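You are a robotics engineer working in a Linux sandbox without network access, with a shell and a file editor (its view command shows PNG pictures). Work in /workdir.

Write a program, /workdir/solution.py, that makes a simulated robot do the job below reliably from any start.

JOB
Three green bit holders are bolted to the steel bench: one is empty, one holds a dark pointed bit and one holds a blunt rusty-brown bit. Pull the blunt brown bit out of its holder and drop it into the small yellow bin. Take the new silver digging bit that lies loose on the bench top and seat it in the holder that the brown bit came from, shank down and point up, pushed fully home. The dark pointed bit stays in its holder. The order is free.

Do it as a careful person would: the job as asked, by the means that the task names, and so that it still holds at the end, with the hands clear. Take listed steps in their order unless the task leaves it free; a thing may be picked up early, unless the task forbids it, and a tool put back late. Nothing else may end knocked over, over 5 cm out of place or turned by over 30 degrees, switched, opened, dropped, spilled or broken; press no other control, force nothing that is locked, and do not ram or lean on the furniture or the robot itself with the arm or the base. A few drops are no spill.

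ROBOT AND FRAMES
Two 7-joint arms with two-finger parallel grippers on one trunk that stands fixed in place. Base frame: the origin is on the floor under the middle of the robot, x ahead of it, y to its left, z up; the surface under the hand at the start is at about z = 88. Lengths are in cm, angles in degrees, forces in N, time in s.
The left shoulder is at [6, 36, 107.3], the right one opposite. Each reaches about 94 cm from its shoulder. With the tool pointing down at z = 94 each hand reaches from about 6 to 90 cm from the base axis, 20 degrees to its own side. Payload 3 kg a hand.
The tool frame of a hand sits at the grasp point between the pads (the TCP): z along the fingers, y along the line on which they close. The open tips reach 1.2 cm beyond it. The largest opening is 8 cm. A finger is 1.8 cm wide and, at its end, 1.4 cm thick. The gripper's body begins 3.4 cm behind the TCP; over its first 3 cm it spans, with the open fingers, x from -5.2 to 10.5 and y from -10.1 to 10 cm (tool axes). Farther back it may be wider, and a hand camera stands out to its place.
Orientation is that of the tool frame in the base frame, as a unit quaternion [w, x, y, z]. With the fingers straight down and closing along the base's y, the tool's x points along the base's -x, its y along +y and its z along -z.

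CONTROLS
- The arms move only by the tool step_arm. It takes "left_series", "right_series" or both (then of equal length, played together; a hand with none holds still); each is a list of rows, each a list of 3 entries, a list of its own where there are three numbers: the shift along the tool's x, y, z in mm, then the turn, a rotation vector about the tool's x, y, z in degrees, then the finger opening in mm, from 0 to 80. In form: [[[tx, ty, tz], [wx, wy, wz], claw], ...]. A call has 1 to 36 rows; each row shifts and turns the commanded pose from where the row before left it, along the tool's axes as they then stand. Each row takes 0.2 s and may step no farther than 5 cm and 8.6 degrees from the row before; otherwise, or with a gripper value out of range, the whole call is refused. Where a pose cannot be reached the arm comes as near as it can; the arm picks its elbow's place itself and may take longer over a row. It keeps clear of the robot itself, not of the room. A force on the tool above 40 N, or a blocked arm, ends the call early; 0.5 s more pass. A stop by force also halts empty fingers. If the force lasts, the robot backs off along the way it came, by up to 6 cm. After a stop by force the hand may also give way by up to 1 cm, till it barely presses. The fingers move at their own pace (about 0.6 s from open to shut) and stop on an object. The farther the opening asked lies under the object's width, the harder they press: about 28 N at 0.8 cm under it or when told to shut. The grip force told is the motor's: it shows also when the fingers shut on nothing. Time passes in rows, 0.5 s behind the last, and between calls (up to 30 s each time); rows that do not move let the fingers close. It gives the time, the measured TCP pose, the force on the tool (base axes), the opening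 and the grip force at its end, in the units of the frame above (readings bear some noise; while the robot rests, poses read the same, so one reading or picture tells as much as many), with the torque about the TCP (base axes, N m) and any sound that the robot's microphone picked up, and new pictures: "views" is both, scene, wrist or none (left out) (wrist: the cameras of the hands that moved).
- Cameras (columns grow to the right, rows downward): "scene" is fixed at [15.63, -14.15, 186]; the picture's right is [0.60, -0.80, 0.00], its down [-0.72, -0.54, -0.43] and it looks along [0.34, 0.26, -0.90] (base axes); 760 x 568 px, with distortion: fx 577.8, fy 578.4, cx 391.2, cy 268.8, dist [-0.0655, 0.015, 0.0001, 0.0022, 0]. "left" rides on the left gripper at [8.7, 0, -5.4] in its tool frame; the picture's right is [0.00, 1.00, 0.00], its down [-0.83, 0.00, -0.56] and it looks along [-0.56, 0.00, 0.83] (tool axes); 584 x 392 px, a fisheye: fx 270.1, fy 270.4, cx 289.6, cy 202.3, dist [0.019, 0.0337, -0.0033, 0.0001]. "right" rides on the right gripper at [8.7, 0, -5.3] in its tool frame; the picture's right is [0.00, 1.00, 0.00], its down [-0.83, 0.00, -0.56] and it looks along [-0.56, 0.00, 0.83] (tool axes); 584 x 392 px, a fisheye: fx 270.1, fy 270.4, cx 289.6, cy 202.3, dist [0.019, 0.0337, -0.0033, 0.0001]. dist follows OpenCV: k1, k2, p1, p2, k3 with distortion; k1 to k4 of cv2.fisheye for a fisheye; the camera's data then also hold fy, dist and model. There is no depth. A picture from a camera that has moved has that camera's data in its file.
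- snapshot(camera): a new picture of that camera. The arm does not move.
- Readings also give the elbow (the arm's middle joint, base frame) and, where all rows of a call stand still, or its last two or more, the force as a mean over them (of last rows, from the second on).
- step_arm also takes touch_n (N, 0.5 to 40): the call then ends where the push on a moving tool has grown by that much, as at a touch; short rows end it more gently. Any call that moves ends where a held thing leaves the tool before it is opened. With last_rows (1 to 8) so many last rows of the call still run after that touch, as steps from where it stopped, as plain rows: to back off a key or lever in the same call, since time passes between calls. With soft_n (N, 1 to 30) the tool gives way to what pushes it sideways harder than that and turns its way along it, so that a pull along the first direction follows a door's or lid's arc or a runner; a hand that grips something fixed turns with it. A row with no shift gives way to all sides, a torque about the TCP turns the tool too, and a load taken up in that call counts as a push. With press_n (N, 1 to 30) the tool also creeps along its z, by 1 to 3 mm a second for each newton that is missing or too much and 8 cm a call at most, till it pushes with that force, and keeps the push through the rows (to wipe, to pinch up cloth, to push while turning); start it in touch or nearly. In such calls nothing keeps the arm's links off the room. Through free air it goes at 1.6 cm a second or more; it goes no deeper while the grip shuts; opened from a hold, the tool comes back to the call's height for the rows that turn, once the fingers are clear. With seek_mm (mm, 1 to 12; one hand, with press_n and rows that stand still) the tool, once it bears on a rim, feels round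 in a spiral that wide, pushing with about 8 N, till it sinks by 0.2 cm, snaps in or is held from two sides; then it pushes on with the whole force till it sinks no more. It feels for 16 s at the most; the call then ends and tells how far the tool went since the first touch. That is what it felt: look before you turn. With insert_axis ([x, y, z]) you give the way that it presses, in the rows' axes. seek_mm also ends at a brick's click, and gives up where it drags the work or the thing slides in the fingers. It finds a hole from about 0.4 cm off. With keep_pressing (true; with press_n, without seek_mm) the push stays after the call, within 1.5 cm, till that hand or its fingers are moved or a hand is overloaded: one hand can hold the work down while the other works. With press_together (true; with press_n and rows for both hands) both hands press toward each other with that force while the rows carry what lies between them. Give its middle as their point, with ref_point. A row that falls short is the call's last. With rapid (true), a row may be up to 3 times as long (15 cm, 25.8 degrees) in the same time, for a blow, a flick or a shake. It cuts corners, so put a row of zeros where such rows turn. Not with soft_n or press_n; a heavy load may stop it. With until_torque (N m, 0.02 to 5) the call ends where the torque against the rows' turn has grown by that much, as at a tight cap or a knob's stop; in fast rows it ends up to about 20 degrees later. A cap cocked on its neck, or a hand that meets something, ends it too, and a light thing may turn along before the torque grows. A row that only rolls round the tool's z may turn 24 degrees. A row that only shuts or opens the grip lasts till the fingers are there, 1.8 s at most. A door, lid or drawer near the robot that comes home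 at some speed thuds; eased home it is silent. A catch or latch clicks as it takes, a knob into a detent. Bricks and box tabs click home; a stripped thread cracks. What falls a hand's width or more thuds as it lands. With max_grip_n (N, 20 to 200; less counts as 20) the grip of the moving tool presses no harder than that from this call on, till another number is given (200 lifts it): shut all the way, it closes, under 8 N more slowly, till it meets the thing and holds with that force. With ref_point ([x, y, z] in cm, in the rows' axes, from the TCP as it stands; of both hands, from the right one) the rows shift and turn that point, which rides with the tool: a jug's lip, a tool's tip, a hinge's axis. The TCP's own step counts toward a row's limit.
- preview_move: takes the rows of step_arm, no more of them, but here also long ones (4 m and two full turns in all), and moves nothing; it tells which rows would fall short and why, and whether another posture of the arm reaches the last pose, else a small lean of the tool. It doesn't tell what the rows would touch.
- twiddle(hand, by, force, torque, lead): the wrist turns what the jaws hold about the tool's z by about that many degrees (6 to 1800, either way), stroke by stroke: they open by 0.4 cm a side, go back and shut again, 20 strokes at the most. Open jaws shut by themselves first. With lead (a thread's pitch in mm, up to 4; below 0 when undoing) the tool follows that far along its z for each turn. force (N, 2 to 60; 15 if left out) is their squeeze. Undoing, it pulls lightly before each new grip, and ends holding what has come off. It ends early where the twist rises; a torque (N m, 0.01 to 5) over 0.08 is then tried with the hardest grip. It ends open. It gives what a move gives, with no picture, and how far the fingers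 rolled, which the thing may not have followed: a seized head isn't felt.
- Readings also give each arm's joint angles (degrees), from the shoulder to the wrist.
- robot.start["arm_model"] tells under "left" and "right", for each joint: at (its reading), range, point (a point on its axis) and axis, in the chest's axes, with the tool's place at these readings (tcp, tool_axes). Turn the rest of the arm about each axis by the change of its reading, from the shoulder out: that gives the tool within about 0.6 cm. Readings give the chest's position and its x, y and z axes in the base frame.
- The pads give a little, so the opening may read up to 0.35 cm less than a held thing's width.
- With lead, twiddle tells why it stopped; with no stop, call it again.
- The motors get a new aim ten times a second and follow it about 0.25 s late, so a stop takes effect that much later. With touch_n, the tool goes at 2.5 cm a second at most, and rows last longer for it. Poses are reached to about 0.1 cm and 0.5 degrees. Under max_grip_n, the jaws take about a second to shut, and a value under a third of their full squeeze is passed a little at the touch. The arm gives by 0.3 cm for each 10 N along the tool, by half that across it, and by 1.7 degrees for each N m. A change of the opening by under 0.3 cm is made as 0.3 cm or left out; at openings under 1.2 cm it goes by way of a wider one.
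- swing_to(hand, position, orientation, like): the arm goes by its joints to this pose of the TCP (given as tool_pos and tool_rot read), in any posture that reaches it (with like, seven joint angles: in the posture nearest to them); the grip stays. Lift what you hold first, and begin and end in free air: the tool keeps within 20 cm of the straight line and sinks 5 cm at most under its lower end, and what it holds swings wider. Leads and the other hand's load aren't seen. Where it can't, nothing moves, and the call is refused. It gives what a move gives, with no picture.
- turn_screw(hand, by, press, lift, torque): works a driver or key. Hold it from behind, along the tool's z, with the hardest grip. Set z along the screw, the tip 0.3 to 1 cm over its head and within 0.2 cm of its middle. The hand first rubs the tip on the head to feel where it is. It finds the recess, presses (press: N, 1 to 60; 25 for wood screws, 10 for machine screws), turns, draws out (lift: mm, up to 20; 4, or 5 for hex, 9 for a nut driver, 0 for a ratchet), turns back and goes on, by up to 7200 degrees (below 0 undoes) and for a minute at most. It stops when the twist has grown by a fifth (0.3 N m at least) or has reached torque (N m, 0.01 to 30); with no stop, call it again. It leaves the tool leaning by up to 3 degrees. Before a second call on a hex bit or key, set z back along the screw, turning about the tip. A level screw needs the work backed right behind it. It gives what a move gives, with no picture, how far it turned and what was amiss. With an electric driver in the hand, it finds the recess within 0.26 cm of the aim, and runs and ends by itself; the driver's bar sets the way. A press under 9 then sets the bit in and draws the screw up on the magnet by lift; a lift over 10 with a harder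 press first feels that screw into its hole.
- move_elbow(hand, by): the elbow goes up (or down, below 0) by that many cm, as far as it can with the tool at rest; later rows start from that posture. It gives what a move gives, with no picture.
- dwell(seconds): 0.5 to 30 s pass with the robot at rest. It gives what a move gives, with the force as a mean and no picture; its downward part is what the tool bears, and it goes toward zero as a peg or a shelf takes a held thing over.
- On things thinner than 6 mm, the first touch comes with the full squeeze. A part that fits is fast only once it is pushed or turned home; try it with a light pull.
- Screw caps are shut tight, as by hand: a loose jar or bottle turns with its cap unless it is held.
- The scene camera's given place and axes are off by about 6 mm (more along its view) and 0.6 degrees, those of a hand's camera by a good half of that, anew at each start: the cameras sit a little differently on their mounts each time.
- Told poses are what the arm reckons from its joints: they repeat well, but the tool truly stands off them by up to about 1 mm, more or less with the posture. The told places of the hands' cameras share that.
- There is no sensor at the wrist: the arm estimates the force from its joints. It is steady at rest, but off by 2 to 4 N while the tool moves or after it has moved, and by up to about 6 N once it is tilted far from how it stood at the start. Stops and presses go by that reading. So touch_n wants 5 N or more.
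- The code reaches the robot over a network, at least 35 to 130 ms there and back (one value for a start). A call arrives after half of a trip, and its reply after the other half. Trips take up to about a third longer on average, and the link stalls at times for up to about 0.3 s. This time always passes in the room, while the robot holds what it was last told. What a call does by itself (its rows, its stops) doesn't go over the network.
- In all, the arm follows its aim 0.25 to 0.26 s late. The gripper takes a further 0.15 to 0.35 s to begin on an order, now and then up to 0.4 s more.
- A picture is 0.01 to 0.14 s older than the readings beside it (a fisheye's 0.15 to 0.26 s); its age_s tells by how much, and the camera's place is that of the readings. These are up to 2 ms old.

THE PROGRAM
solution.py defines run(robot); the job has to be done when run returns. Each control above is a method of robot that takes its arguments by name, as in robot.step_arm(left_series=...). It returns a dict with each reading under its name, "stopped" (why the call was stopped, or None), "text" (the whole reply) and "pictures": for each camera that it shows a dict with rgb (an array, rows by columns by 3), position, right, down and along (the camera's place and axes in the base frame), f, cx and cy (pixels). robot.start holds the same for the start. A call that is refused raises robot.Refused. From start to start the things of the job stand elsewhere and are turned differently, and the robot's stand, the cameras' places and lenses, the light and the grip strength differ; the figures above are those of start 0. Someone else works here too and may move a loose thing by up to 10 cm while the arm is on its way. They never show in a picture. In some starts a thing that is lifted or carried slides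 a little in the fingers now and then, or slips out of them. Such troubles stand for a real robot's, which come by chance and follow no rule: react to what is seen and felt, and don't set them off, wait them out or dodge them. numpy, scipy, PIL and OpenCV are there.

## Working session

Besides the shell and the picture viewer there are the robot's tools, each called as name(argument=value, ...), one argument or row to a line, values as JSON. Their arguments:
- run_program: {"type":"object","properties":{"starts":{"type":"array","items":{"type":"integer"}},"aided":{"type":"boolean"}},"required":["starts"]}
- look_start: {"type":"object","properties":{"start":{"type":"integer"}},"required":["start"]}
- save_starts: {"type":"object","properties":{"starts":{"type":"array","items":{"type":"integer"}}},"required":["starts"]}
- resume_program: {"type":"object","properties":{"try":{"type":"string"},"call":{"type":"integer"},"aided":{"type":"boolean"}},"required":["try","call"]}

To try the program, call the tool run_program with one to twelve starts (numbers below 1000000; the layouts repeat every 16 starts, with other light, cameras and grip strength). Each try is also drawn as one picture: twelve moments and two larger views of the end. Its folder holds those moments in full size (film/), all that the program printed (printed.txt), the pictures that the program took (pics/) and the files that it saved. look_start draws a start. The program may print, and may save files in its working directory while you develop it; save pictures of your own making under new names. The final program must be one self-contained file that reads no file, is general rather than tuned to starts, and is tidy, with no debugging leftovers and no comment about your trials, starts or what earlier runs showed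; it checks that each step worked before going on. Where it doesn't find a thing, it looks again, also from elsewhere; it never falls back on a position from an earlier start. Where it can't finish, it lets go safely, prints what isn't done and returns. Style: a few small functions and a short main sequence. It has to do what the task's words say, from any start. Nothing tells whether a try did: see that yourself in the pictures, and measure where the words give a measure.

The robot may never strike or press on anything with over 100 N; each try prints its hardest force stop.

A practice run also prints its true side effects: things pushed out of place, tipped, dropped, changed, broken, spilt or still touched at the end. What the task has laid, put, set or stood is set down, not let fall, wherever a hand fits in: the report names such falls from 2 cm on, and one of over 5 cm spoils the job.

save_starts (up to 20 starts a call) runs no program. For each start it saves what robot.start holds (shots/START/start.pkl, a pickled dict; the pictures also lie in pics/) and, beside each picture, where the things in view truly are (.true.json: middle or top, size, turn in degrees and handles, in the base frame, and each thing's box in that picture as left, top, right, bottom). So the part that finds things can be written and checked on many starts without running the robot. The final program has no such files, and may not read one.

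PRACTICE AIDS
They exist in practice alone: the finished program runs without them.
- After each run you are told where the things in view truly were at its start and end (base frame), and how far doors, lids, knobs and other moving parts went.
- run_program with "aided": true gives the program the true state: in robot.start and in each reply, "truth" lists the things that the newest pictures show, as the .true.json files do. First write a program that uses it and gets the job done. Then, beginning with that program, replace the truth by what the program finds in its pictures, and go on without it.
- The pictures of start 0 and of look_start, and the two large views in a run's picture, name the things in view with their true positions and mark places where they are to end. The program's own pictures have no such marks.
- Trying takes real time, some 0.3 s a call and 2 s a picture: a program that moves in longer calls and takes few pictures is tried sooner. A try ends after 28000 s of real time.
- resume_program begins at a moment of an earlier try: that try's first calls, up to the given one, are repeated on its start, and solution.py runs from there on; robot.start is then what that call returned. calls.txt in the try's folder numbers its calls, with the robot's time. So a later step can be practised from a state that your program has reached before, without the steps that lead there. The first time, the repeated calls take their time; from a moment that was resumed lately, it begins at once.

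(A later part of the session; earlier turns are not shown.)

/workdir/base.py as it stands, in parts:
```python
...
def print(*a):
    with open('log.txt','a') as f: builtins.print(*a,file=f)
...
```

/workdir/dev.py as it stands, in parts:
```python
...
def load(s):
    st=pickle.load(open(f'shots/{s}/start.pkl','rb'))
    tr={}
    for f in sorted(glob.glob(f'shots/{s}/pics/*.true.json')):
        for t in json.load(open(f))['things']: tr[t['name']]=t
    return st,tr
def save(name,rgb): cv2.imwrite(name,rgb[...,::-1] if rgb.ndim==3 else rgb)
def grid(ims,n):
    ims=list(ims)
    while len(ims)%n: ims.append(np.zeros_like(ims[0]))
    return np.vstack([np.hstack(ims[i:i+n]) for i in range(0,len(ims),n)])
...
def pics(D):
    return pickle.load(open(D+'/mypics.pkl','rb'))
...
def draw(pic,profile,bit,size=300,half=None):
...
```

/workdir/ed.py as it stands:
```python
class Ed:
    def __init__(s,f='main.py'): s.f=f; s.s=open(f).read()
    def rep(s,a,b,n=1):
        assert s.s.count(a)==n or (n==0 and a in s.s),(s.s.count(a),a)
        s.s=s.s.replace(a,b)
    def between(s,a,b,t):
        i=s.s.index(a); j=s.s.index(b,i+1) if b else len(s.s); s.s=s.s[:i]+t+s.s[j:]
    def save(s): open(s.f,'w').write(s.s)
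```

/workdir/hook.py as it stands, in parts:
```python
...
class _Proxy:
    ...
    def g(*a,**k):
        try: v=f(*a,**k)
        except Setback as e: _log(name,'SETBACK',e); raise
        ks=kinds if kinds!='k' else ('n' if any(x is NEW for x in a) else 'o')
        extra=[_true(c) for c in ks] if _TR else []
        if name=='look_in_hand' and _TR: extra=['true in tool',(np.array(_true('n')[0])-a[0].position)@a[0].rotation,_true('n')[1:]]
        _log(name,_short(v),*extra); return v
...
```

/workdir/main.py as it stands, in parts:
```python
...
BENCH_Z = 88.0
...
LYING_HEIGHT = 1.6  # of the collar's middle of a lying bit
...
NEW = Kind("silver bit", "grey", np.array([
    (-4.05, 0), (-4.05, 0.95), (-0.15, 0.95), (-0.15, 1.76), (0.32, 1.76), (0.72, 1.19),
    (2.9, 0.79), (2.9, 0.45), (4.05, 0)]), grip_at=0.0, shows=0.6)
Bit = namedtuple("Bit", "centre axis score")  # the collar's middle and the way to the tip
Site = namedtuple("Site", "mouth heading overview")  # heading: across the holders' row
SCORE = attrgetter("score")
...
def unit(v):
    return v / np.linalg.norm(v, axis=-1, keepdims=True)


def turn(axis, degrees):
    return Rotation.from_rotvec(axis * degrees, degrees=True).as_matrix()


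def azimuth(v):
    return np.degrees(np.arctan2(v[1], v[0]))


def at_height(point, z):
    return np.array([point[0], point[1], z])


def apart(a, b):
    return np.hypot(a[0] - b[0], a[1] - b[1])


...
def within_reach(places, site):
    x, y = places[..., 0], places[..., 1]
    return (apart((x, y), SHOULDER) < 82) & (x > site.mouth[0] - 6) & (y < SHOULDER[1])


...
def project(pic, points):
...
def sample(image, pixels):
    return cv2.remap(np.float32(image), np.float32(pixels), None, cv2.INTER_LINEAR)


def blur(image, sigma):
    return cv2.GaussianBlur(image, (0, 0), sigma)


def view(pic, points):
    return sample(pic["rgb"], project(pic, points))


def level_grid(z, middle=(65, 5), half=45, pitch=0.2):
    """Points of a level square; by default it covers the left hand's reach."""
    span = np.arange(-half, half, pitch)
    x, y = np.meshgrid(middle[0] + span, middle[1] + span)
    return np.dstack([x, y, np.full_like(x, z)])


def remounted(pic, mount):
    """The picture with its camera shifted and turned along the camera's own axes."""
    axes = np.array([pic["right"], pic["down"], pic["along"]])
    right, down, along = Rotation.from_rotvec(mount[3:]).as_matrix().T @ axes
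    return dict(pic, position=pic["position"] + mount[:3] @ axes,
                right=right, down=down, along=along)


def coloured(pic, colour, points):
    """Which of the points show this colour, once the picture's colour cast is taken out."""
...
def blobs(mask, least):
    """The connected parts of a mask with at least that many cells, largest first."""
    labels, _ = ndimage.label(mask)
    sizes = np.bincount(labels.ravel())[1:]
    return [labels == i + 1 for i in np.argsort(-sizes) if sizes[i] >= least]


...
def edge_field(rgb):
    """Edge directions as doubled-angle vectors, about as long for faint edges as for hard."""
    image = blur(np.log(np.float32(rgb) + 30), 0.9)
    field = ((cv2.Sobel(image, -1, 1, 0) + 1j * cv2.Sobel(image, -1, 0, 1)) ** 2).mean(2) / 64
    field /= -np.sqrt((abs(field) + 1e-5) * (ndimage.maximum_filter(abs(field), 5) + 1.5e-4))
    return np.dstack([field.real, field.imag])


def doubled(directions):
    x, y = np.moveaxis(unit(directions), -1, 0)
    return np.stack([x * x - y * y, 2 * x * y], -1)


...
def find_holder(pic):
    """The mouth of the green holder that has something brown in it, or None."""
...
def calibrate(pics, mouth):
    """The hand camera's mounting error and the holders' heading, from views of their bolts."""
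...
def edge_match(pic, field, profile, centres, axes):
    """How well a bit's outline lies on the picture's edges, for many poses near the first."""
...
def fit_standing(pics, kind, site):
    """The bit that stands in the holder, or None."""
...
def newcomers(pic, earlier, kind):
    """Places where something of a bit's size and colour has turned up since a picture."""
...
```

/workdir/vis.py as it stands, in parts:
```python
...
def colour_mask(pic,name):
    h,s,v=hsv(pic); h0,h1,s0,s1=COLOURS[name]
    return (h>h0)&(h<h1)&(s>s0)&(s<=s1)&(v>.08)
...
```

```bash
cd /workdir && sed -n '/lies_in_bin/,$p' runs/015_start291010/log.txt | grep -v "^[0-9.]*   step.*\] $" | grep -v "lying_guesses\|newcomers" | sed 's/ q \[[^]]*\]/ /' | cut -c1-120 | head -32 | tr '\n' ';' ; echo; grep -o ' w [0-9.]*' runs/015_start291010/log.txt | uniq | tr -d '\n' | cut -c1-200; echo; grep -B1 -m1 "out of reach" runs/015_start291010/log.txt | cut -c1-150
python - <<'E'
import dev,cv2
P=dev.pics('runs/015_start291010')
dev.save('v/a.png',cv2.resize(dev.grid([P[i]['rgb'] for i in (10,12,13,14)],2),None,fx=.85,fy=.85,interpolation=cv2.INTER_AREA))
E
```

```text
58.7 lies_in_bin True;68.4   pic 8 scene;77.8   pic 9 left;92.1   pic 10 left;99.2   pic 11 left;99.2 fit_loose Bit([53.84 -8.75 89.25] [-0.02 -0.93 -0.36] 0.13);115.7   pic 12 left;120.4   pic 13 left;127.2 pick_up Bit([-0.02  0.01  0.54] [-0.69  0.1   0.72] 0.30);127.2 insert SETBACK the silver bit needs another grip;128.3   pic 14 scene;128.3 free_spot [68.4  5.2 88. ];139.9 set_down None;145.8   pic 15 left;150.1   pic 16 left;150.1 fit_standing None;150.1 fit_loose None;161.2   pic 17 scene;170.4   pic 18 left;183.3   pic 19 left;190.4   pic 20 left;190.4 fit_loose None;203.3   pic 21 left;217.3   pic 22 left;224.4   pic 23 left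;224.4 fit_loose None;238.1   pic 24 left;242.2   pic 25 left;247.1   pic 26 left;251.4   pic 27 left;258.2   pic 28 left;262.5   pic 29 left;
 w 6.0 w 3.2 w 4.5 w 5.5 w 3.5 w 5.5
Traceback (most recent call last):
  File "<stdin>", line 3, in <module>
  File "/workdir/dev.py", line 12, in grid
    return np.vstack([np.hstack(ims[i:i+n]) for i in range(0,len(ims),n)])
                      ~~~~~~~~~^^^^^^^^^^^^
ValueError: all the input array dimensions except for the concatenation axis must match exactly, but along dimension 0, the array at index 0 has size 392 and the array at index 1 has size 568
```

View /workdir/v/a.png

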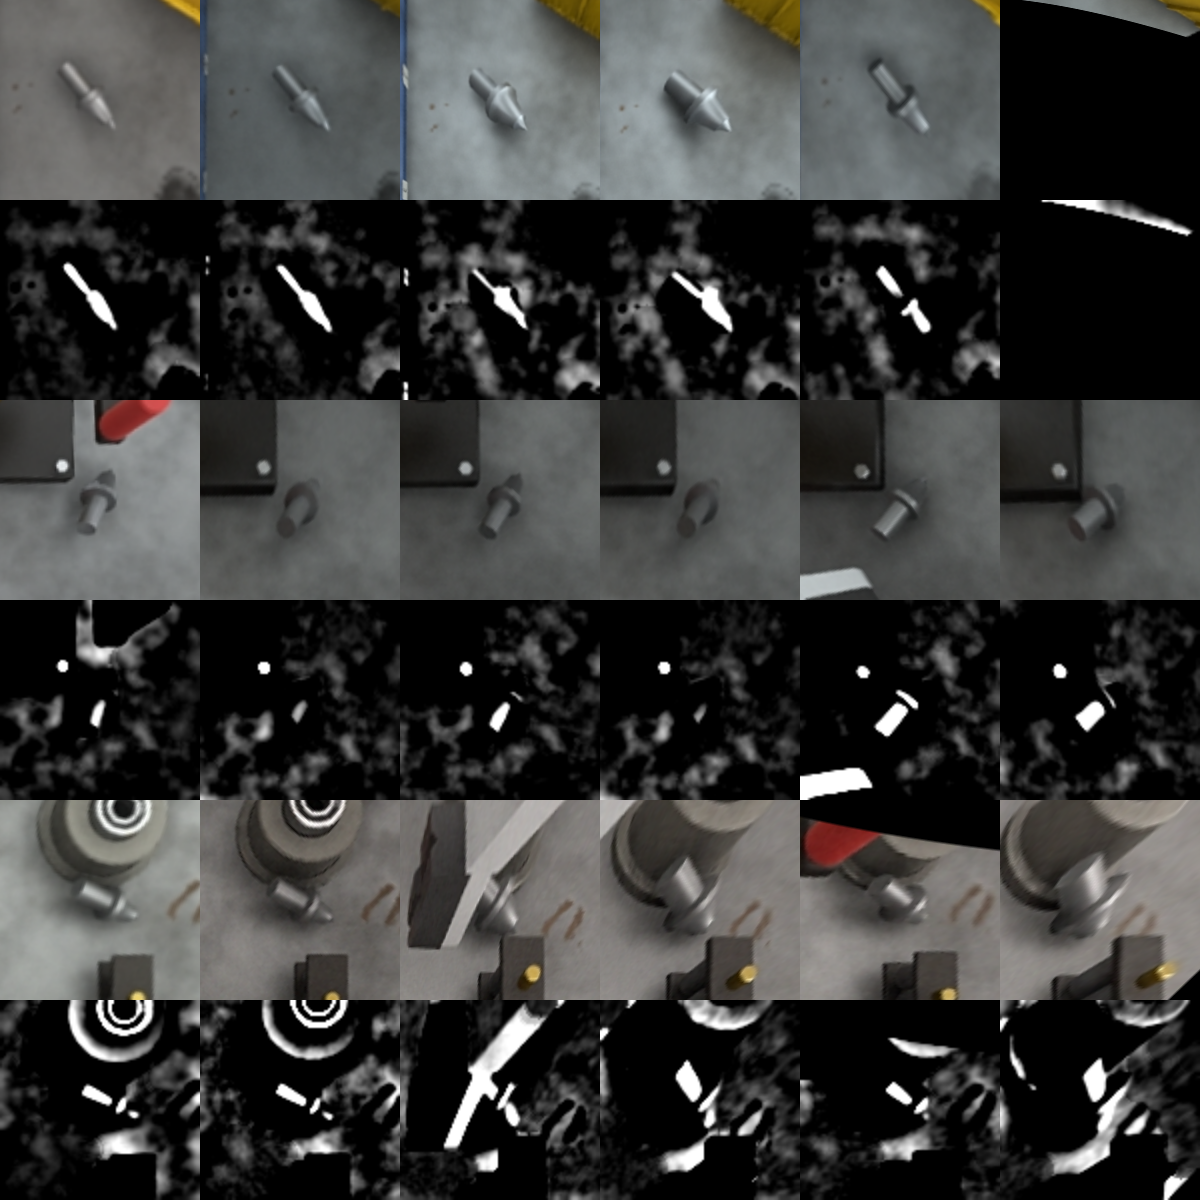

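```bash
cd /workdir && cat > mk2.py <<'E'
# cases.pkl: list of dict(name, kind, centre, tilt, az(optional), pics(all pics in which the bit lies there), overview)
import dev,glob,pickle,re,os
from main import *
cases=[]
END={'015_start291010':((68.3,5.0,89.6),0,17)}
for D in sorted(glob.glob('runs/01[0-35]*')):
    P=dev.pics(D); W=[p for p in P if p['cam']=='left']; L=open(D+'/log.txt').read()
    try: m,h=calibrate(W[:5],find_holder(P[0]))
    except Exception as e: continue
    P=[dict(remounted(p,m) if p['cam']=='left' else p,i=i) for i,p in enumerate(P)]
    mouth=np.round(find_holder(P[1])); sc=[p['i'] for p in P if p['cam']=='scene']
    if 'DROP' not in L or 'PLAN (2' in L:
        i=sc[1]; cases.append(dict(name=D[5:],centre=np.array([mouth[0]+21,mouth[1]-20.9,89.6]),tilt=0,az=90,pics=P[i:i+6],overview=P[0],mouth=mouth))
    if 'PLAN (2' in L and len(sc)>2:
        seen={}
        for p in P[sc[2]:]:
            t=p['truth']['new digging bit']
            if t['centre'][2]<91: seen.setdefault((tuple(t['centre']),90-t['tilt']),[]).append(p)
        for (c,t),ps in seen.items():
            if len(ps)>3 and ps[0]['cam']=='scene' or len(ps)>12: cases.append(dict(name=D[5:]+'d',centre=np.array(c),tilt=t,az=None,pics=ps[:10],overview=P[0],mouth=mouth))
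    if D[5:] in END:
        c,t,i=END[D[5:]]; cases.append(dict(name=D[5:]+'d',centre=np.array(c),tilt=t,az=None,pics=P[i:i+10],overview=P[0],mouth=mouth))
pickle.dump(cases,open('cases.pkl','wb'))
print(len(cases),[(c['name'],c['centre'].tolist(),c['tilt']) for c in cases if c['az'] is None])
E
python mk2.py; cat > t8.py <<'E'
import dev,pickle
from main import *
np.set_printoptions(precision=2,suppress=True,linewidth=200)
C=[c for c in pickle.load(open('cases.pkl','rb')) if c['az']]
def surf(profile,eye,step=.15):
    P,N=[],[]
    for a,b in zip(profile,profile[1:]):
        v=unit(b-a)
        for s,r in a+np.arange(step/2,np.linalg.norm(b-a),step)[:,None]*v:
            ang=np.arange(0,2*np.pi,step/r); out=np.c_[0*ang,np.cos(ang),np.sin(ang)]
            P.append(s*X+r*out); N.append(v[0]*out-v[1]*X)
    P,N=np.vstack(P),np.vstack(N)
    sight=P[:,None]+unit(eye-P)[:,None]*np.arange(.1,6,.1)[:,None]
    ok=~(np.hypot(sight[...,1],sight[...,2])<np.interp(sight[...,0],*profile.T)-.02).any(1)&(N@unit(eye)>.35)
    return P[ok],N[ok]
rows=[]; ims=[]
for k in range(6):
    acc=np.zeros((41,41)); cnt=acc.copy()
    for c in C:
        if c['name'].endswith('291010') and k>3: continue
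        p=c['pics'][k]; a=Y; e=p['position']-c['centre']; s=unit(np.cross(a,e)); F=np.array([a,np.cross(s,a),s])
        P,N=surf(NEW.profile,F@e); Pw=c['centre']+P@F; N=N@F; V=unit(p['position']-Pw)
        I=np.log(view(p,Pw[None])[0].mean(1)+10); g=level_grid(88,c['centre'],7); bg=np.median(np.log(view(p,g).mean(2)+10)[coloured(p,'grey',g)])
        rows.append(np.c_[I-bg,N,V,P[:,0],0*I+k])
R=np.vstack(rows); d,N,V,S,K=R[:,0],R[:,1:4],R[:,4:7],R[:,7],R[:,8]
nv=(N*V).sum(1); r=2*nv[:,None]*N-V
def fit(name,*f):
    A=np.c_[np.ones(len(d)),np.array(f).T]; x=np.linalg.lstsq(A,d,rcond=None)[0]; print(name,x,'corr',np.array([np.corrcoef((A@x)[K==k],d[K==k])[0,1] for k in range(6)]))
h=(N*unit(V+Z)).sum(1).clip(0)
fit('nz',N[:,2]); fit('nv',nv); fit('rz',r[:,2]); fit('h8',h**8); fit('h20',h**20); fit('nz,h12',N[:,2],h**12); fit('n,r,h',*N.T,*r.T,h**12); fit('nz3',N[:,2].clip(0)**3);fit('nz3,h12,nv',N[:,2].clip(0)**3,h**12,nv)
print(np.array([d[(r[:,2]>a)&(r[:,2]<a+.1)].mean() for a in np.arange(-.9,1,.1)]))
print(np.array([d[(N[:,2]>a)&(N[:,2]<a+.1)].mean() for a in np.arange(-.3,1,.1)]))
E
python t8.py
```

```text
44 [('012_start20d', [54.2, -14.7, 89.8], 11), ('012_start21d', [41.4, -2.9, 89.8], 11), ('012_start25d', [54.4, -15.5, 89.8], 11), ('012_start26d', [53.6, -31.0, 89.7], -19), ('012_start27d', [41.6, -0.6, 89.8], 11), ('013_start21d', [53.6, -15.7, 89.8], 11), ('013_start21d', [66.6, 18.6, 89.8], 11), ('013_start26d', [69.4, -34.9, 89.7], -19), ('013_start27d', [52.4, -17.1, 89.7], -19), ('015_start291010d', [68.3, 5.0, 89.6], 0)]
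nz [-0.44  0.6 ] corr [0.38 0.46 0.58 0.81 0.58 0.46]
nv [-0.47  0.62] corr [0.14 0.48 0.61 0.31 0.62 0.41]
rz [-0.09  0.3 ] corr [0.28 0.48 0.65 0.73 0.64 0.5 ]
h8 [-0.16  0.44] corr [0.22 0.45 0.53 0.55 0.55 0.31]
h20 [-0.1  0.4] corr [0.19 0.39 0.38 0.39 0.41 0.15]
nz,h12 [-0.44  0.59  0.02] corr [0.38 0.46 0.58 0.81 0.59 0.46]
n,r,h [-0.32  0.1   0.13  0.38  0.17  0.02  0.19 -0.11] corr [0.49 0.86 0.86 0.89 0.86 0.83]
nz3 [-0.26  0.47] corr [0.35 0.47 0.57 0.73 0.6  0.37]
nz3,h12,nv [-0.43  0.51 -0.23  0.3 ] corr [0.33 0.45 0.62 0.75 0.63 0.46]
[-0.39 -0.39 -0.28 -0.25 -0.26 -0.11 -0.19 -0.11  0.   -0.1   0.05  0.06 -0.    0.09  0.09  0.08  0.15  0.14  0.14]
[-0.63 -0.6  -0.37 -0.51 -0.43 -0.38 -0.24 -0.16 -0.03 -0.12 -0.03  0.06  0.14]
```

```bash
cd /workdir && cat > proto.py <<'E'
import dev,pickle,sys,time
from main import *
from scipy.spatial.distance import cdist
np.set_printoptions(precision=2,suppress=True,linewidth=200)
LIGHT=unit(np.array([0.4,0.2,0.9]))
def hidden(profile,eye,points):
    sight = points[:, None] + unit(eye - points)[:, None] * np.arange(0.1, 6, 0.1)[:, None]
    return (np.hypot(sight[..., 1], sight[..., 2]) < np.interp(sight[..., 0], *profile.T) - 0.02).any(1)
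def surface(profile,eye):
    points,normals=[],[]
    for a,b in zip(profile,profile[1:]):
        v=unit(b-a)
        for s,r in a+np.arange(.12,np.linalg.norm(b-a),.25)[:,None]*v:
            ang=np.arange(0,2*np.pi,.25/r); out=np.c_[0*ang,np.cos(ang),np.sin(ang)]
            points.append(s*X+r*out); normals.append(v[0]*out-v[1]*X)
    points,normals=np.vstack(points),np.vstack(normals)
    weights=(normals*unit(eye-points)).sum(1)*~hidden(profile,eye,points)
    seen=weights>.15
    cells=level_grid(0,(0,0),6,.35).reshape(-1,3)@np.array([unit(np.cross(Z,eye)),Z,eye])
    gap=cdist(unit(cells-eye),unit(points-eye)).min(1)*np.linalg.norm(eye)
    ring=cells[(gap>.2)&(gap<1)]
    return np.vstack([points[seen],ring]),np.vstack([normals[seen],0*ring]),np.r_[weights[seen],np.full(len(ring),RW)]
RW=1.0; RP=-.1; OFF=.6
def contrast(pic,kind,place):
    rgb = blur(np.float32(pic["rgb"]), 0.7) + 1
    high = rgb.max(2)
    grey = rgb[(high > 50) & (high < 240) & (rgb.min(2) > 0.72 * high)]
    rgb /= np.median(grey / grey.mean(1, keepdims=True), axis=0)
    hue, saturation, value = cv2.split(cv2.cvtColor(rgb, cv2.COLOR_RGB2HSV))
    mask=np.float32((saturation<.2)&(value>.5*np.percentile(value,65)))
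    light=np.log(np.float32(pic['rgb']).mean(2)+10); s=2.5*pic['f']/np.linalg.norm(pic['position']-place)
    return np.tanh((light-blur(light*mask,s)/(blur(mask,s)+1e-6))/.3)*mask
def shade_match(pic,image,profile,centres,axes):
    sides = unit(np.cross(axes, pic["position"] - centres))
    frames = np.stack([axes, np.cross(sides, axes), sides], 1)
    points,normals,w=surface(profile,frames[0]@(pic['position']-centres[0]))
    seen=sample(image,project(pic,centres[:,None]+points@frames))
    pred=np.where(normals.any(1),np.tanh(((frames@LIGHT)@normals.T-OFF)*2.5),RP)
    return (seen*pred)@w/np.sqrt((pred**2@w)*((seen**2+.02)@w))
def fit2(pics, kind, centre, axis, shift, lean, images, n=150):
    rng = np.random.default_rng(0); best = np.zeros((1, 6))
    for spread in (1, 0.5, 0.3, 0.2, 0.12, 0.07):
        x = np.vstack([best, rng.choice(best, n) + spread * rng.normal(size=(n, 6))])
        centres, axes = centre + x[:, :3] * shift, unit(axis + x[:, 3:] * np.radians(lean))
        scores = np.mean([shade_match(p,im,kind.profile,centres,axes) for p,im in zip(pics,images)],0)
        order = np.argsort(0.003 * scores.max() * (x * x).sum(1) - scores)
        best = x[order[:10]]
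    return Bit(centres[order[0]], axes[order[0]], scores[order[0]])
def tilt(a): return np.degrees(np.arcsin(a[2]))
def good_pics(c):
    out=[]
    for p in c['pics'][1:]:
        u=project(p,c['centre'])
        if p['cam']=='left' and 100<u[0]<480 and 40<u[1]<235: out.append(p)
    return out[:3]
if __name__=='__main__':
    C=pickle.load(open('cases.pkl','rb')); C=[c for i,c in enumerate(C) if not c['az'] or i%4==0 or c['name'].endswith(('291010','108'))]
    for c in C[int(sys.argv[1])::2]:
        pics=good_pics(c); t=c['centre']; t0=time.time(); ims=[contrast(p,NEW,t) for p in pics]
        F=sorted([fit2(pics,NEW,at_height(t+[.6,-.5,0],89.6),a,[1,1,.5],14,ims) for a in [Z,-Z]+[turn(Z,a)@X for a in range(10,360,40)]],key=SCORE)[::-1]
        f=F[0]; g=[g for g in F if g.axis@f.axis<.97][0]
        print(c['name'][9:],f'{f.centre-t} az {azimuth(f.axis):.0f} tilt {tilt(f.axis):.0f}/{c["tilt"]} {f.score:.2f} | az {azimuth(g.axis):.0f} {tilt(g.axis):.0f} {g.score:.2f}',round(time.time()-t0))
E
export OMP_NUM_THREADS=1 OPENBLAS_NUM_THREADS=1; python proto.py 0 > o3.txt & python proto.py 1 > o4.txt; wait; cat o3.txt o4.txt
```

```text
100 [ 0.01 -0.27 -0.23] az 90 tilt 7/0 0.66 | az -91 -7 0.59 2
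108 [-0.07 -0.11 -0.41] az 90 tilt 5/0 0.71 | az -90 -14 0.56 2
108 [-0.02 -0.13 -0.14] az 89 tilt 7/0 0.71 | az -91 -4 0.61 2
20d [-0.11  0.06 -0.17] az 90 tilt 12/11 0.69 | az -90 -16 0.57 2
25d [-0.06 -0.12 -0.29] az 91 tilt 8/11 0.69 | az -90 2 0.60 2
26d [ 0.42 -0.07  0.24] az -60 tilt -5/-19 0.49 | az 85 25 0.48 2
21 [ 0.05 -0.06 -0.18] az 89 tilt -0/0 0.71 | az -91 11 0.60 2
21d [ 0.08  0.04 -0.19] az 51 tilt 7/11 0.68 | az -131 -5 0.61 2
27d [ 0.55 -0.83  0.71] az -43 tilt 53/-19 0.62 | az 142 -53 0.51 2
291010 [-0.09  0.15 -0.08] az 91 tilt 4/0 0.75 | az -91 9 0.62 2
513012 [-0.02 -0.18 -0.22] az 91 tilt 5/0 0.67 | az -90 -8 0.59 2
104 [ 0.01 -0.15 -0.26] az 90 tilt 5/0 0.72 | az -94 5 0.57 2
109 [ 0.01 -0.14  0.13] az 89 tilt 5/0 0.69 | az -91 0 0.59 2
4 [-0.08 -0.01  0.04] az 90 tilt 1/0 0.69 | az -90 -4 0.60 2
21d [-0.05 -0.2   0.06] az 94 tilt 13/11 0.65 | az -86 -9 0.56 2
26 [-0.04 -0.25 -0.44] az 89 tilt 7/0 0.67 | az -90 4 0.58 2
27d [-0.31 -0.36 -0.41] az 74 tilt 15/11 0.70 | az -106 -10 0.60 2
21d [-0.11  0.17 -0.26] az -40 tilt 6/11 0.63 | az 141 3 0.53 2
26d [-2.7  -0.92 -0.6 ] az -154 tilt 66/-19 0.60 | az 138 22 0.59 1
180009 [ 0.02 -0.07 -0.34] az 90 tilt 0/0 0.72 | az -89 7 0.56 2
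291010d [-0.13 -0.13 -0.23] az 65 tilt 2/0 0.74 | az -118 6 0.64 2
```

```bash
cd /workdir && cat > t9.py <<'E'
from proto import *
C=pickle.load(open('cases.pkl','rb'))
AZ={'012_start20d':90,'012_start21d':96,'012_start25d':92,'012_start27d':77,'015_start291010d':64}
def ax(az,t): return turn(Z,az)@turn(Y,-t)@X
for c in C:
    if c['az'] is None:
        pics=good_pics(c); ims=[contrast(p,NEW,c['centre']) for p in pics]; fs=[blur(edge_field(p['rgb']),1) for p in pics]
        A=np.arange(0,360,3); s=[np.mean([shade_match(p,im,NEW.profile,c['centre'][None],ax(a,c['tilt'])[None])[0]+edge_match(p,f,NEW.profile,c['centre'][None],ax(a,c['tilt'])[None])[0] for p,im,f in zip(pics,ims,fs)]) for a in A]
        c['axis']=ax(A[np.argmax(s)],c['tilt']); print(c['name'],A[np.argmax(s)],round(max(s),2),end='; ')
    else: c['axis']=Y
pickle.dump(C,open('cases.pkl','wb')); print()
out=[]
for i,c in enumerate(C):
    if c['az'] and i%5: continue
    R=[]
    for p in [c['pics'][0]]*0+good_pics(c):
        e=p['position']-c['centre']; a=c['axis']; s=unit(np.cross(a,e)); F=np.array([a,np.cross(s,a),s]); P,N,w=surface(NEW.profile,F@e)
        im=contrast(p,NEW,c['centre']); R.append(np.c_[sample(im,project(p,(c['centre']+P@F)[None]))[0],N@F,N.any(1),~N.any(1),w])
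        if c['tilt']<0 or i==0:
            out.append(dev.draw(dict(p,rgb=np.uint8(255*(.5+.5*im)**1.43)[...,None].repeat(3,2)),NEW.profile,(c['centre'],a),200))
    R=np.vstack(R); w=np.sqrt(R[:,-1:]); x=np.linalg.lstsq(R[:,1:-1]*w,R[:,0]*w[:,0],rcond=None)[0]; pr=R[:,1:-1]@x*w[:,0]
    print(c['name'][9:],x,round(float(np.linalg.norm(pr)/np.linalg.norm(R[:,0]*w[:,0])),2))
dev.save('v/a.png',dev.grid(out,6))
E
python t9.py
```

```text
012_start20d 90 0.86; 012_start21d 96 0.85; 012_start25d 93 0.9; 012_start26d 291 0.77; 012_start27d 75 0.82; 013_start21d 321 0.79; 013_start21d 51 0.82; 013_start26d 18 0.62; 013_start27d 300 0.99; 015_start291010d 66 0.79; 
100 [ 0.45  0.09  0.73 -0.39 -0.21] 0.64
105 [ 0.47  0.34  0.9  -0.51 -0.24] 0.67
111 [ 0.61  0.29  0.8  -0.43 -0.23] 0.71
20d [ 0.33  0.39  1.21 -0.72 -0.21] 0.69
21 [ 0.61  0.12  0.63 -0.32 -0.21] 0.67
21d [ 0.28  0.28  1.42 -0.88 -0.17] 0.68
25d [ 0.43  0.28  0.93 -0.51 -0.23] 0.66
26 [ 0.32  0.42  1.07 -0.7  -0.22] 0.63
26d [ 0.2   0.18  1.19 -0.95 -0.11] 0.53
27d [ 0.29  0.26  1.44 -0.92 -0.13] 0.65
21d [ 0.02  0.82  0.79 -0.58 -0.2 ] 0.66
21d [ 0.45  0.23  1.12 -0.64 -0.11] 0.59
26d [-0.63  0.3   1.76 -1.17 -0.2 ] 0.6
27d [ 0.28  0.3   1.09 -0.97 -0.09] 0.73
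291010 [ 0.47  0.51  1.13 -0.61 -0.26] 0.77
291010d [ 0.42  0.43  1.21 -0.72 -0.23] 0.71
513012 [ 0.4   0.15  0.9  -0.5  -0.22] 0.66
```

View /workdir/v/a.png

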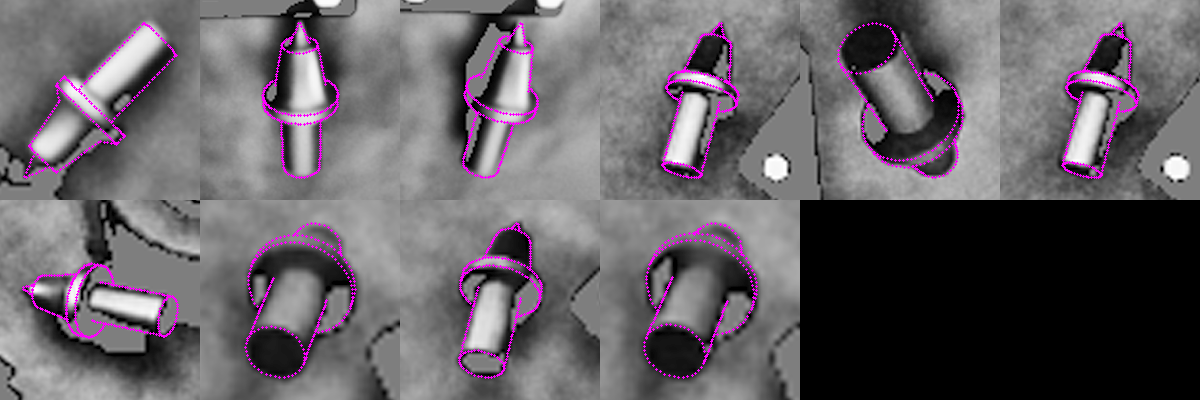

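```bash
cd /workdir && python - <<'E'
from ed import Ed
e=Ed('proto.py')
e.rep("/.3)*mask","/.3)*(saturation<.25)")
e.save()
E
cat > t10.py <<'E'
from proto import *
from scipy.optimize import minimize
C=pickle.load(open('cases.pkl','rb')); S=[]
for i,c in enumerate(C):
    if c['az'] and i%4: continue
    for p in good_pics(c):
        e=p['position']-c['centre']; a=c['axis']; s=unit(np.cross(a,e)); F=np.array([a,np.cross(s,a),s]); P,N,w=surface(NEW.profile,F@e)
        S.append((sample(contrast(p,NEW,c['centre']),project(p,(c['centre']+P@F)[None]))[0],N@F,unit(e),w))
def sc(x,k=None):
    o=[]
    for d,N,V,w in S:
        pr=np.where(N.any(1),np.tanh(x[3]*((N@unit(unit(np.r_[x[:2],1])+x[2]*V)).clip(0)**(k or x[6])-x[4])),x[5])
        o.append((d*pr)@w/np.sqrt((pr**2@w)*((d*d+.02)@w)))
    return np.array(o)
x0=np.array([.44,.22,0,2.5,.6,-.1,1]); print(sc(x0).mean(),np.sort(sc(x0))[:5])
for k in (1,None):
    x=minimize(lambda x:-sc(x,k).mean(),x0,method='Powell').x; print(x,sc(x,k).mean(),np.sort(sc(x,k))[:5])
E
python t10.py
```

```text
0.7049194015682099 [0.44 0.48 0.51 0.53 0.54]
[ 0.43  0.33  0.51  4.97  0.73 -0.3   1.  ] 0.7703062421821516 [0.56 0.57 0.58 0.64 0.68]
[ 0.44  0.33  0.53  4.13  0.67 -0.29  1.3 ] 0.7707713529289575 [0.56 0.58 0.58 0.64 0.68]/workdir/t10.py:12: RuntimeWarning: divide by zero encountered in power
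  pr=np.where(N.any(1),np.tanh(x[3]*((N@unit(unit(np.r_[x[:2],1])+x[2]*V)).clip(0)**(k or x[6])-x[4])),x[5])
```

```bash
cd /workdir && cat > e4.py <<'E'
from ed import Ed
e=Ed()
e.between('def coloured(','def blobs(','''def colour_mask(pic, colour):
    """The pixels of this colour, once the picture's colour cast is taken out."""
    rgb = blur(np.float32(pic["rgb"]), 0.7) + 1
    high = rgb.max(2)
    grey = rgb[(high > 50) & (high < 240) & (rgb.min(2) > 0.72 * high)]
    if len(grey):
        rgb /= np.median(grey / grey.mean(1, keepdims=True), axis=0)
    hue, saturation, value = cv2.split(cv2.cvtColor(rgb, cv2.COLOR_RGB2HSV))
    h0, h1, s0, s1, darkest = COLOURS[colour]
    mask = (hue >= h0) & (hue <= h1) & (saturation >= s0) & (saturation <= s1)
    return np.float32(mask & (value > darkest * np.percentile(value, 65)))


def coloured(pic, colour, points):
    return sample(colour_mask(pic, colour), project(pic, points)) > 0.5


''')
e.between('# Ranges of hue','Bit = namedtuple','''# Ranges of hue and saturation, and the least brightness as a share of the bench's.
COLOURS = {"green": (90, 128, 0.42, 1, 0.15), "brown": (13, 27, 0.36, 0.66, 0.15),
           "yellow": (35, 50, 0.66, 1, 0.15), "grey": (0, 360, 0, 0.2, 0.5),
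           "silver": (0, 360, 0, 0.25, 0.15)}
LIGHT = np.array([0.38, 0.29, 0.88])  # roughly the way to the room's lamps

# A profile lists (length, radius) from the shank's end to the tip, with the collar at 0;
# `rests` are the slopes at which the bit can lie or stand.
Kind = namedtuple("Kind", "colour profile grip_at rests")
OLD = Kind("brown", np.array([
    (-4.05, 0), (-4.05, 0.97), (-0.3, 0.97), (-0.3, 1.75), (0.28, 1.75), (0.95, 1.3),
    (1.95, 0.95), (1.95, 0)]), grip_at=1.0, rests=(-89, -25, 11, 89))
NEW = Kind("silver", np.array([
    (-4.05, 0), (-4.05, 0.95), (-0.15, 0.95), (-0.15, 1.76), (0.32, 1.76), (0.72, 1.19),
    (2.9, 0.79), (2.9, 0.45), (4.05, 0)]), grip_at=0.0, rests=(-19, 0, 11))

''')
e.rep('{kind.name}','{kind.colour} bit',0)
e.between('def outline(','def fit_standing(','''def facing(pic, centres, axes):
    """Frames of bits with x along them and z across the view, and the eye in the first."""
    sides = unit(np.cross(axes, pic["position"] - centres))
    frames = np.stack([axes, np.cross(sides, axes), sides], 1)
    return frames, frames[0] @ (pic["position"] - centres[0])


def in_sight(profile, eye, points):
    sight = points[:, None] + unit(eye - points)[:, None] * np.arange(0.1, 6, 0.1)[:, None]
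    radius = np.interp(sight[..., 0], *profile.T) - 0.02
    return (np.hypot(sight[..., 1], sight[..., 2]) > radius).all(1)


def spokes(step):
    angle = np.arange(0, 2 * np.pi, step)
    return np.c_[0 * angle, np.cos(angle), np.sin(angle)]


def outline(profile, eye):
    """Points and directions of a bit's visible edges."""
    points, directions = [], []
    for before, (s, r), after in zip(profile, profile[1:], profile[2:]):
        u, v = unit((s, r) - before), unit(after - (s, r))
        if u[0] * v[1] < u[1] * v[0]:  # a crease that runs round the bit
            out = spokes(0.15 / r)
            out = out[np.any([(out @ eye - r) * w[0] > (eye[0] - s) * w[1] for w in (u, v)], 0)]
            points.append(s * X + r * out)
            directions.append(np.cross(X, out))
        cos = (r + (eye[0] - s) * v[1] / v[0]) / eye[1] if v[0] else 1
        for side in (1, -1) if abs(cos) < 1 else ():  # the two flanks of a cone
            out = cos * Y + side * np.sqrt(1 - cos ** 2) * Z
            along = np.arange(0.07, np.linalg.norm(after - (s, r)), 0.15)[:, None]
            points.append(s * X + r * out + along * (v[0] * X + v[1] * out))
            directions.append(np.ones_like(along) * (v[0] * X + v[1] * out))
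    points, directions = np.vstack(points), np.vstack(directions)
    seen = in_sight(profile, eye, points)
    return points[seen], directions[seen]


def surface(profile, eye):
    """Points and normals of a bit's visible surface, and points that are seen just beside it."""
    rings = []
    for a, b in zip(profile, profile[1:]):
        v = unit(b - a)
        for s, r in a + np.arange(0.12, np.linalg.norm(b - a), 0.25)[:, None] * v:
            out = spokes(0.25 / r)
            rings.append([s * X + r * out, v[0] * out - v[1] * X])
    points, normals = np.hstack(rings)
    seen = in_sight(profile, eye, points) & (normals @ unit(eye) > 0.15)
    backdrop = level_grid(0, (0, 0), 6, 0.35).reshape(-1, 3) @ [unit(np.cross(Z, eye)), Z, eye]
    gap = cdist(unit(backdrop - eye), unit(points[seen] - eye)).min(1) * np.linalg.norm(eye)
    return points[seen], normals[seen], backdrop[(gap > 0.2) & (gap < 1)]


def shading(pic, kind, centres, axes):
    """Points on and beside a bit, their expected contrast and weights, for poses near the first."""
    frames, eye = facing(pic, centres, axes)
    points, normals, beside = surface(kind.profile, eye)
    lit = frames @ unit(LIGHT + 0.5 * unit(pic["position"] - centres[0])) @ normals.T
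    expected = np.tanh(5 * (lit - 0.73)) if kind is NEW else np.ones_like(lit)
    return (centres[:, None] + np.vstack([points, beside]) @ frames,
            np.c_[expected, np.full((len(centres), len(beside)), -0.3)],
            np.r_[normals @ unit(eye), np.ones(len(beside))])


def contrast(pic, kind):
    """From -1 to 1: how much brighter than the bench silver is, or where brown is."""
    colour, bench = colour_mask(pic, kind.colour), colour_mask(pic, "grey")
    if kind is OLD:
        return 1.3 * colour - 0.3
    light = np.log(np.float32(pic["rgb"]).mean(2) + 10)
    width = 2.3 * pic["f"] / (pic["position"][2] - BENCH_Z)
    ground = blur(light * bench, width) / (blur(bench, width) + 1e-6)
    return colour * np.tanh((light - ground) / 0.3)


def edge_match(pic, field, profile, centres, axes):
    """How well a bit's outline lies on the picture's edges, for poses near the first."""
    frames, eye = facing(pic, centres, axes)
    points, directions = outline(profile, eye)
    pixels = project(pic, centres[:, None] + points @ frames)
    onward = project(pic, centres[:, None] + (points + 0.01 * directions) @ frames) - pixels
    return (sample(field, pixels) * doubled(onward)).sum(2).mean(1)


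def shade_match(pic, image, kind, centres, axes):
    points, expected, weights = shading(pic, kind, centres, axes)
    seen = sample(image, project(pic, points))
    return seen * expected @ weights / np.sqrt(
        (expected ** 2 @ weights) * ((seen ** 2 + 0.02) @ weights))


def fit_bit(pics, kind, guesses, shift, lean, on_bench=False):
    """The pose near one of the guesses that fits the pictures best; shift and lean say how near."""
    def rate(centres, axes, spread):
        scores = 0
        for pic, field, image in zip(pics, fields, images):
            pixels = np.min(shift) * pic["f"] / np.linalg.norm(pic["position"] - centres[0])
            field = blur(field, max(0.8, 0.25 * spread * pixels))
            scores += edge_match(pic, field, kind.profile, centres, axes)
            scores += on_bench and shade_match(pic, image, kind, centres, axes)
        return scores / len(pics)

    def refine(centre, axis):
        best = np.zeros((1, 6))
        for spread in (1, 0.5, 0.35, 0.25, 0.17, 0.12, 0.08, 0.05, 0.03):
            x = np.vstack([best, rng.choice(best, 400) + spread * rng.normal(size=(400, 6))])
            centres, axes = centre + x[:, :3] * shift, unit(axis + x[:, 3:] * np.radians(lean))
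            scores = rate(centres, axes, spread)
            order = np.argsort(0.004 * (x * x).sum(1) - scores)
            best = x[order[:20]]
        return Bit(centres[order[0]], axes[order[0]], scores[order[0]])

    rng, fields = np.random.default_rng(0), [edge_field(pic["rgb"]) for pic in pics]
    images = [on_bench and contrast(pic, kind) for pic in pics]
    return max((refine(*guess[:2]) for guess in guesses), key=SCORE)


''')
e.between('def fit_standing(','def newcomers(','''def fit_standing(pics, kind, site):
    """The bit that stands or leans in the holder, or None."""
    guesses = [(site.mouth + up * Z, Z) for up in (0.6, 1.4, 2.2, 3)]
    bit = fit_bit(pics, kind._replace(profile=kind.profile[2:]), guesses, 0.6, 4)
    core = bit.centre + np.arange(0, kind.profile[-1, 0] - 1, 0.3)[:, None, None] * bit.axis
    share = np.mean([coloured(pic, kind.colour, core + 0.5 * np.array([X, Y, -X, -Y]))
                     for pic in pics])
    return bit if bit.score > 0.25 and share > 0.7 else None


def heights(kind, axis):
    """Of a bit's lowest and highest point, counted from its collar's middle."""
    along, across = (kind.profile * [axis[2], np.hypot(*axis[:2])]).T
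    return min(along - across), max(along + across)


def resting_bits(pic, kind, middle, half):
    """The poses in a square of the bench that look like a bit at rest."""
    grid = level_grid(BENCH_Z + LYING_HEIGHT, middle, half)
    image, poses, scores = sample(contrast(pic, kind), project(pic, grid)), [], []
    for slope, heading in product(kind.rests, range(0, 360, 12)):
        axis = turn(Z, heading) @ turn(Y, -slope) @ X
        centre = at_height(middle, BENCH_Z - heights(kind, axis)[0])
        (points,), (expected,), weights = shading(pic, kind, centre[None], axis[None])
        rays = points - pic["position"]
        cells = (points + rays * (grid[0, 0, 2] - points[:, 2:]) / rays[:, 2:] - centre).T
        pattern, window = (np.histogram2d(cells[1], cells[0], np.arange(-7.1, 7.2, 0.2),
                                          weights=w)[0] for w in (weights * expected, weights))
        scores.append(cv2.filter2D(image, -1, pattern) / np.sqrt(
            expected ** 2 @ weights * cv2.filter2D(image ** 2 + 0.02, -1, window)))
        poses.append((centre[2], axis))
    top, best = np.max(scores, 0), np.argmax(scores, 0)
    peaks = (top == ndimage.maximum_filter(top, 25)) & (top > 0.5)
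    return [Bit(at_height(place, poses[i][0]), poses[i][1], score)
            for place, i, score in zip(grid[peaks], best[peaks], top[peaks])]


''')
e.rep('from scipy.spatial.transform','from scipy.spatial.distance import cdist\nfrom scipy.spatial.transform')
e.save()
E
python e4.py; cat > t11.py <<'E'
import dev,pickle,sys,time
from main import *
np.set_printoptions(precision=1,suppress=True,linewidth=200)
C=pickle.load(open('cases.pkl','rb'))
def ang(a,b): return np.degrees(np.arccos(np.clip(a@b,-1,1)))
for c in C[int(sys.argv[1])::2]:
    t=c['centre']; site=Site(c['mouth'],0,None); s=c['name'][9:]; t0=time.time()
    hi=[p for p in c['pics'] if p['cam']=='left' and p['position'][2]>128]; hi=min(hi,key=lambda p:apart(p['position'],t))
    for p,m,h in ((c['pics'][0],c['mouth']+20*X,45),(hi,hi['position'],25)):
        G=[g for g in resting_bits(p,NEW,m,h) if within_reach(g.centre,site)]
        T=max([g for g in G if apart(g.centre,t)<3],key=SCORE,default=Bit(t,Z,0)); F=max([g for g in G if apart(g.centre,t)>=3],key=SCORE,default=Bit(t,Z,0))
        s+=f' | {T.score:.2f} {ang(T.axis,c["axis"]):.0f} f {F.score:.2f} {(F.centre-c["mouth"])[:2].round().astype(int)}'
    print(s)
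print(time.time()-t0)
E
export OMP_NUM_THREADS=1 OPENBLAS_NUM_THREADS=1; python t11.py 0 > o3.txt & python t11.py 1 > o4.txt; wait; cat o3.txt o4.txt
```

```text
100 | 0.75 13 f 0.71 [17 -4] | 0.72 6 f 0.76 [ 13 -34]
102 | 0.76 13 f 0.69 [19 -4] | 0.72 6 f 0.77 [ 13 -34]
104 | 0.76 13 f 0.81 [ 13 -36] | 0.73 6 f 0.77 [ 14 -34]
106 | 0.76 13 f 0.80 [15 16] | 0.72 6 f 0.77 [ 14 -34]
109 | 0.77 6 f 0.68 [23 16] | 0.69 6 f 0.77 [ 13 -34]
111 | 0.76 13 f 0.72 [ 14 -33] | 0.72 6 f 0.76 [ 14 -34]
4 | 0.76 13 f 0.73 [30 -5] | 0.70 6 f 0.77 [ 13 -34]
20d | 0.81 13 f 0.69 [ 15 -36] | 0.73 6 f 0.76 [ 14 -34]
21d | 0.82 0 f 0.75 [16 -8] | 0.79 0 f 0.76 [17 -8]
25 | 0.77 6 f 0.74 [ 12 -34] | 0.68 6 f 0.76 [ 13 -34]
26 | 0.79 13 f 0.70 [ 3 29] | 0.69 6 f 0.76 [16 -7]
27 | 0.84 13 f 0.71 [14 10] | 0.69 6 f 0.77 [ 13 -34]
21 | 0.74 13 f 0.75 [16 -8] | 0.72 6 f 0.77 [ 13 -34]
21d | 0.00 79 f 0.68 [-4 14] | 0.79 3 f 0.76 [11 -4]
26d | 0.00 109 f 0.70 [ 3 29] | 0.00 109 f 0.77 [ 13 -34]
27d | 0.71 11 f 0.71 [14 10] | 0.59 11 f 0.77 [17 -7]
180009 | 0.70 6 f 0.80 [ 14 -34] | 0.73 6 f 0.77 [ 14 -34]
24003 | 0.72 6 f 0.78 [ 13 -34] | 0.69 6 f 0.77 [ 14 -34]
291010d | 0.71 6 f 0.78 [ 13 -35] | 0.75 6 f 0.76 [ 12 -13]
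402011 | 0.74 6 f 0.74 [ 14 -34] | 0.70 6 f 0.77 [ 13 -34]
513012 | 0.83 13 f 0.75 [ 28 -11] | 0.71 6 f 0.77 [16 -7]
68007 | 0.72 6 f 0.78 [ 14 -33] | 0.68 6 f 0.77 [ 13 -34]
3.2929773330688477
101 | 0.79 13 f 0.70 [  8 -43] | 0.73 6 f 0.77 [ 13 -34]
103 | 0.72 13 f 0.74 [17 -9] | 0.71 6 f 0.77 [ 13 -34]
105 | 0.79 13 f 0.74 [ 13 -35] | 0.71 6 f 0.77 [ 13 -34]
108 | 0.78 13 f 0.71 [ 14 -35] | 0.71 13 f 0.77 [ 13 -34]
110 | 0.74 6 f 0.72 [ 13 -35] | 0.71 6 f 0.77 [ 13 -34]
108 | 0.78 13 f 0.71 [ 14 -35] | 0.69 6 f 0.77 [ 13 -34]
20 | 0.77 13 f 0.69 [ 15 -36] | 0.69 6 f 0.77 [ 13 -34]
21 | 0.73 13 f 0.75 [16 -5] | 0.73 6 f 0.77 [ 14 -34]
22 | 0.74 13 f 0.76 [15 -7] | 0.71 6 f 0.77 [ 13 -34]
25d | 0.72 9 f 0.74 [ 12 -34] | 0.75 3 f 0.76 [ 14 -34]
26d | 0.00 109 f 0.70 [ 3 29] | 0.66 3 f 0.76 [ 13 -34]
27d | 0.65 3 f 0.71 [14 10] | 0.70 3 f 0.76 [ 13 -34]
21d | 0.70 3 f 0.75 [16 -8] | 0.81 3 f 0.77 [ 13 -34]
26 | 0.79 13 f 0.70 [23 15] | 0.70 6 f 0.77 [ 14 -34]
27 | 0.84 13 f 0.71 [14 10] | 0.70 6 f 0.77 [ 13 -34]
13002 | 0.76 13 f 0.73 [ 15 -35] | 0.70 6 f 0.77 [ 13 -34]
2001 | 0.77 13 f 0.82 [  7 -33] | 0.71 6 f 0.76 [ 13 -34]
291010 | 0.75 6 f 0.78 [ 13 -35] | 0.71 6 f 0.76 [ 14 -34]
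35004 | 0.78 13 f 0.82 [ 15 -36] | 0.73 6 f 0.77 [ 13 -34]
46005 | 0.72 6 f 0.76 [ 15 -34] | 0.67 6 f 0.77 [ 13 -34]
57006 | 0.79 13 f 0.70 [23 12] | 0.71 6 f 0.76 [ 13 -34]
79008 | 0.78 13 f 0.68 [17 -4] | 0.71 13 f 0.77 [16 -7]
3.19303560256958
```

```bash
cd /workdir && cat > t12.py <<'E'
import dev,pickle,sys,time
src=open('main.py').read()
def variant(dark,ring,centred):
    s=src.replace('"silver": (0, 360, 0, 0.25, 0.15)',f'"silver": (0, 360, 0, 0.25, {dark})')
    s=s.replace("backdrop[(gap > 0.2) & (gap < 1)]",f"backdrop[(gap > 0.2) & (gap < {ring})], gap[(gap > 0.2) & (gap < {ring})]").replace("points, normals, beside =","points, normals, beside, gap =")
    s=s.replace("np.full((len(centres), len(beside)), -0.3)","np.tile(np.interp(gap,(0,1.6),(-0.45,0)),(len(centres),1))")
    s+=f'''
_sh=shading
def shading(*a):
    p,e,w=_sh(*a); return p,e-{centred}*(e@w/w.sum())[:,None],w
'''
    g={}; exec(s,g); return g
from main import *
np.set_printoptions(precision=2,suppress=True,linewidth=200)
C=pickle.load(open('cases.pkl','rb')); C=[c for i,c in enumerate(C) if c['az'] and i%4==0]+[c for c in C if not c['az'] and c['centre'][1]>-33]
for v in eval(sys.argv[1]):
    rb=variant(*v)['resting_bits']; R=[]
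    for c in C:
        t=c['centre']; site=Site(c['mouth'],0,None); r=[]
        hi=[p for p in c['pics'] if p['cam']=='left' and p['position'][2]>128]; hi=min(hi,key=lambda p:apart(p['position'],t))
        for p,m,h in ((c['pics'][0],c['mouth']+20*X,45),(hi,hi['position'],25)):
            G=[g for g in rb(p,sys.modules['__main__'].__dict__.setdefault('K',0) or rb.__globals__['NEW'],m,h) if within_reach(g.centre,site)]
            r+=[max([g.score for g in G if (apart(g.centre,t)<3)==k],default=0) for k in (1,0)]
        R.append(r)
    R=np.array(R); n=sum(1 for c in C if c['az'])
    print(v,'nominal true min',R[:n,::2].min(0),'false max',R[:,1::2].max(0),'median',np.median(R[:,1::2],0),'\n  dropped',R[n:,0],R[n:,2])
E
export OMP_NUM_THREADS=1 OPENBLAS_NUM_THREADS=1; python t12.py "[(.15,1,1),(.15,2,0),(.15,2,1)]" > o3.txt & python t12.py "[(.4,1,1),(.4,2,0),(.4,2,1)]" > o4.txt; wait; cat o3.txt o4.txt
```

```text
(0.15, 1, 1) nominal true min [0.7  0.69] false max [0.6  0.65] median [0.54 0.61] 
  dropped [0.8  0.82 0.72 0.   0.64 0.69 0.   0.51 0.71] [0.73 0.8  0.75 0.57 0.7  0.82 0.8  0.5  0.75]
(0.15, 2, 0) nominal true min [0.64 0.66] false max [0.73 0.68] median [0.66 0.67] 
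  dropped [0.75 0.79 0.68 0.   0.62 0.66 0.   0.67 0.68] [0.69 0.77 0.72 0.63 0.68 0.79 0.77 0.56 0.73]
(0.15, 2, 1) nominal true min [0.63 0.65] false max [0.56 0.56] median [0.   0.51] 
  dropped [0.75 0.8  0.68 0.   0.61 0.66 0.   0.56 0.67] [0.69 0.77 0.72 0.56 0.68 0.79 0.78 0.5  0.73]
(0.4, 1, 1) nominal true min [0.7  0.69] false max [0.59 0.65] median [0.51 0.61] 
  dropped [0.8  0.82 0.72 0.   0.61 0.69 0.   0.51 0.71] [0.74 0.8  0.75 0.54 0.7  0.82 0.8  0.51 0.75]
(0.4, 2, 0) nominal true min [0.64 0.66] false max [0.72 0.66] median [0.64 0.63] 
  dropped [0.75 0.79 0.68 0.   0.58 0.66 0.   0.65 0.68] [0.7  0.77 0.72 0.6  0.68 0.79 0.77 0.56 0.73]
(0.4, 2, 1) nominal true min [0.63 0.65] false max [0.54 0.56] median [0.   0.52] 
  dropped [0.75 0.8  0.68 0.   0.57 0.66 0.   0.55 0.67] [0.69 0.77 0.72 0.55 0.68 0.79 0.78 0.5  0.73]
```

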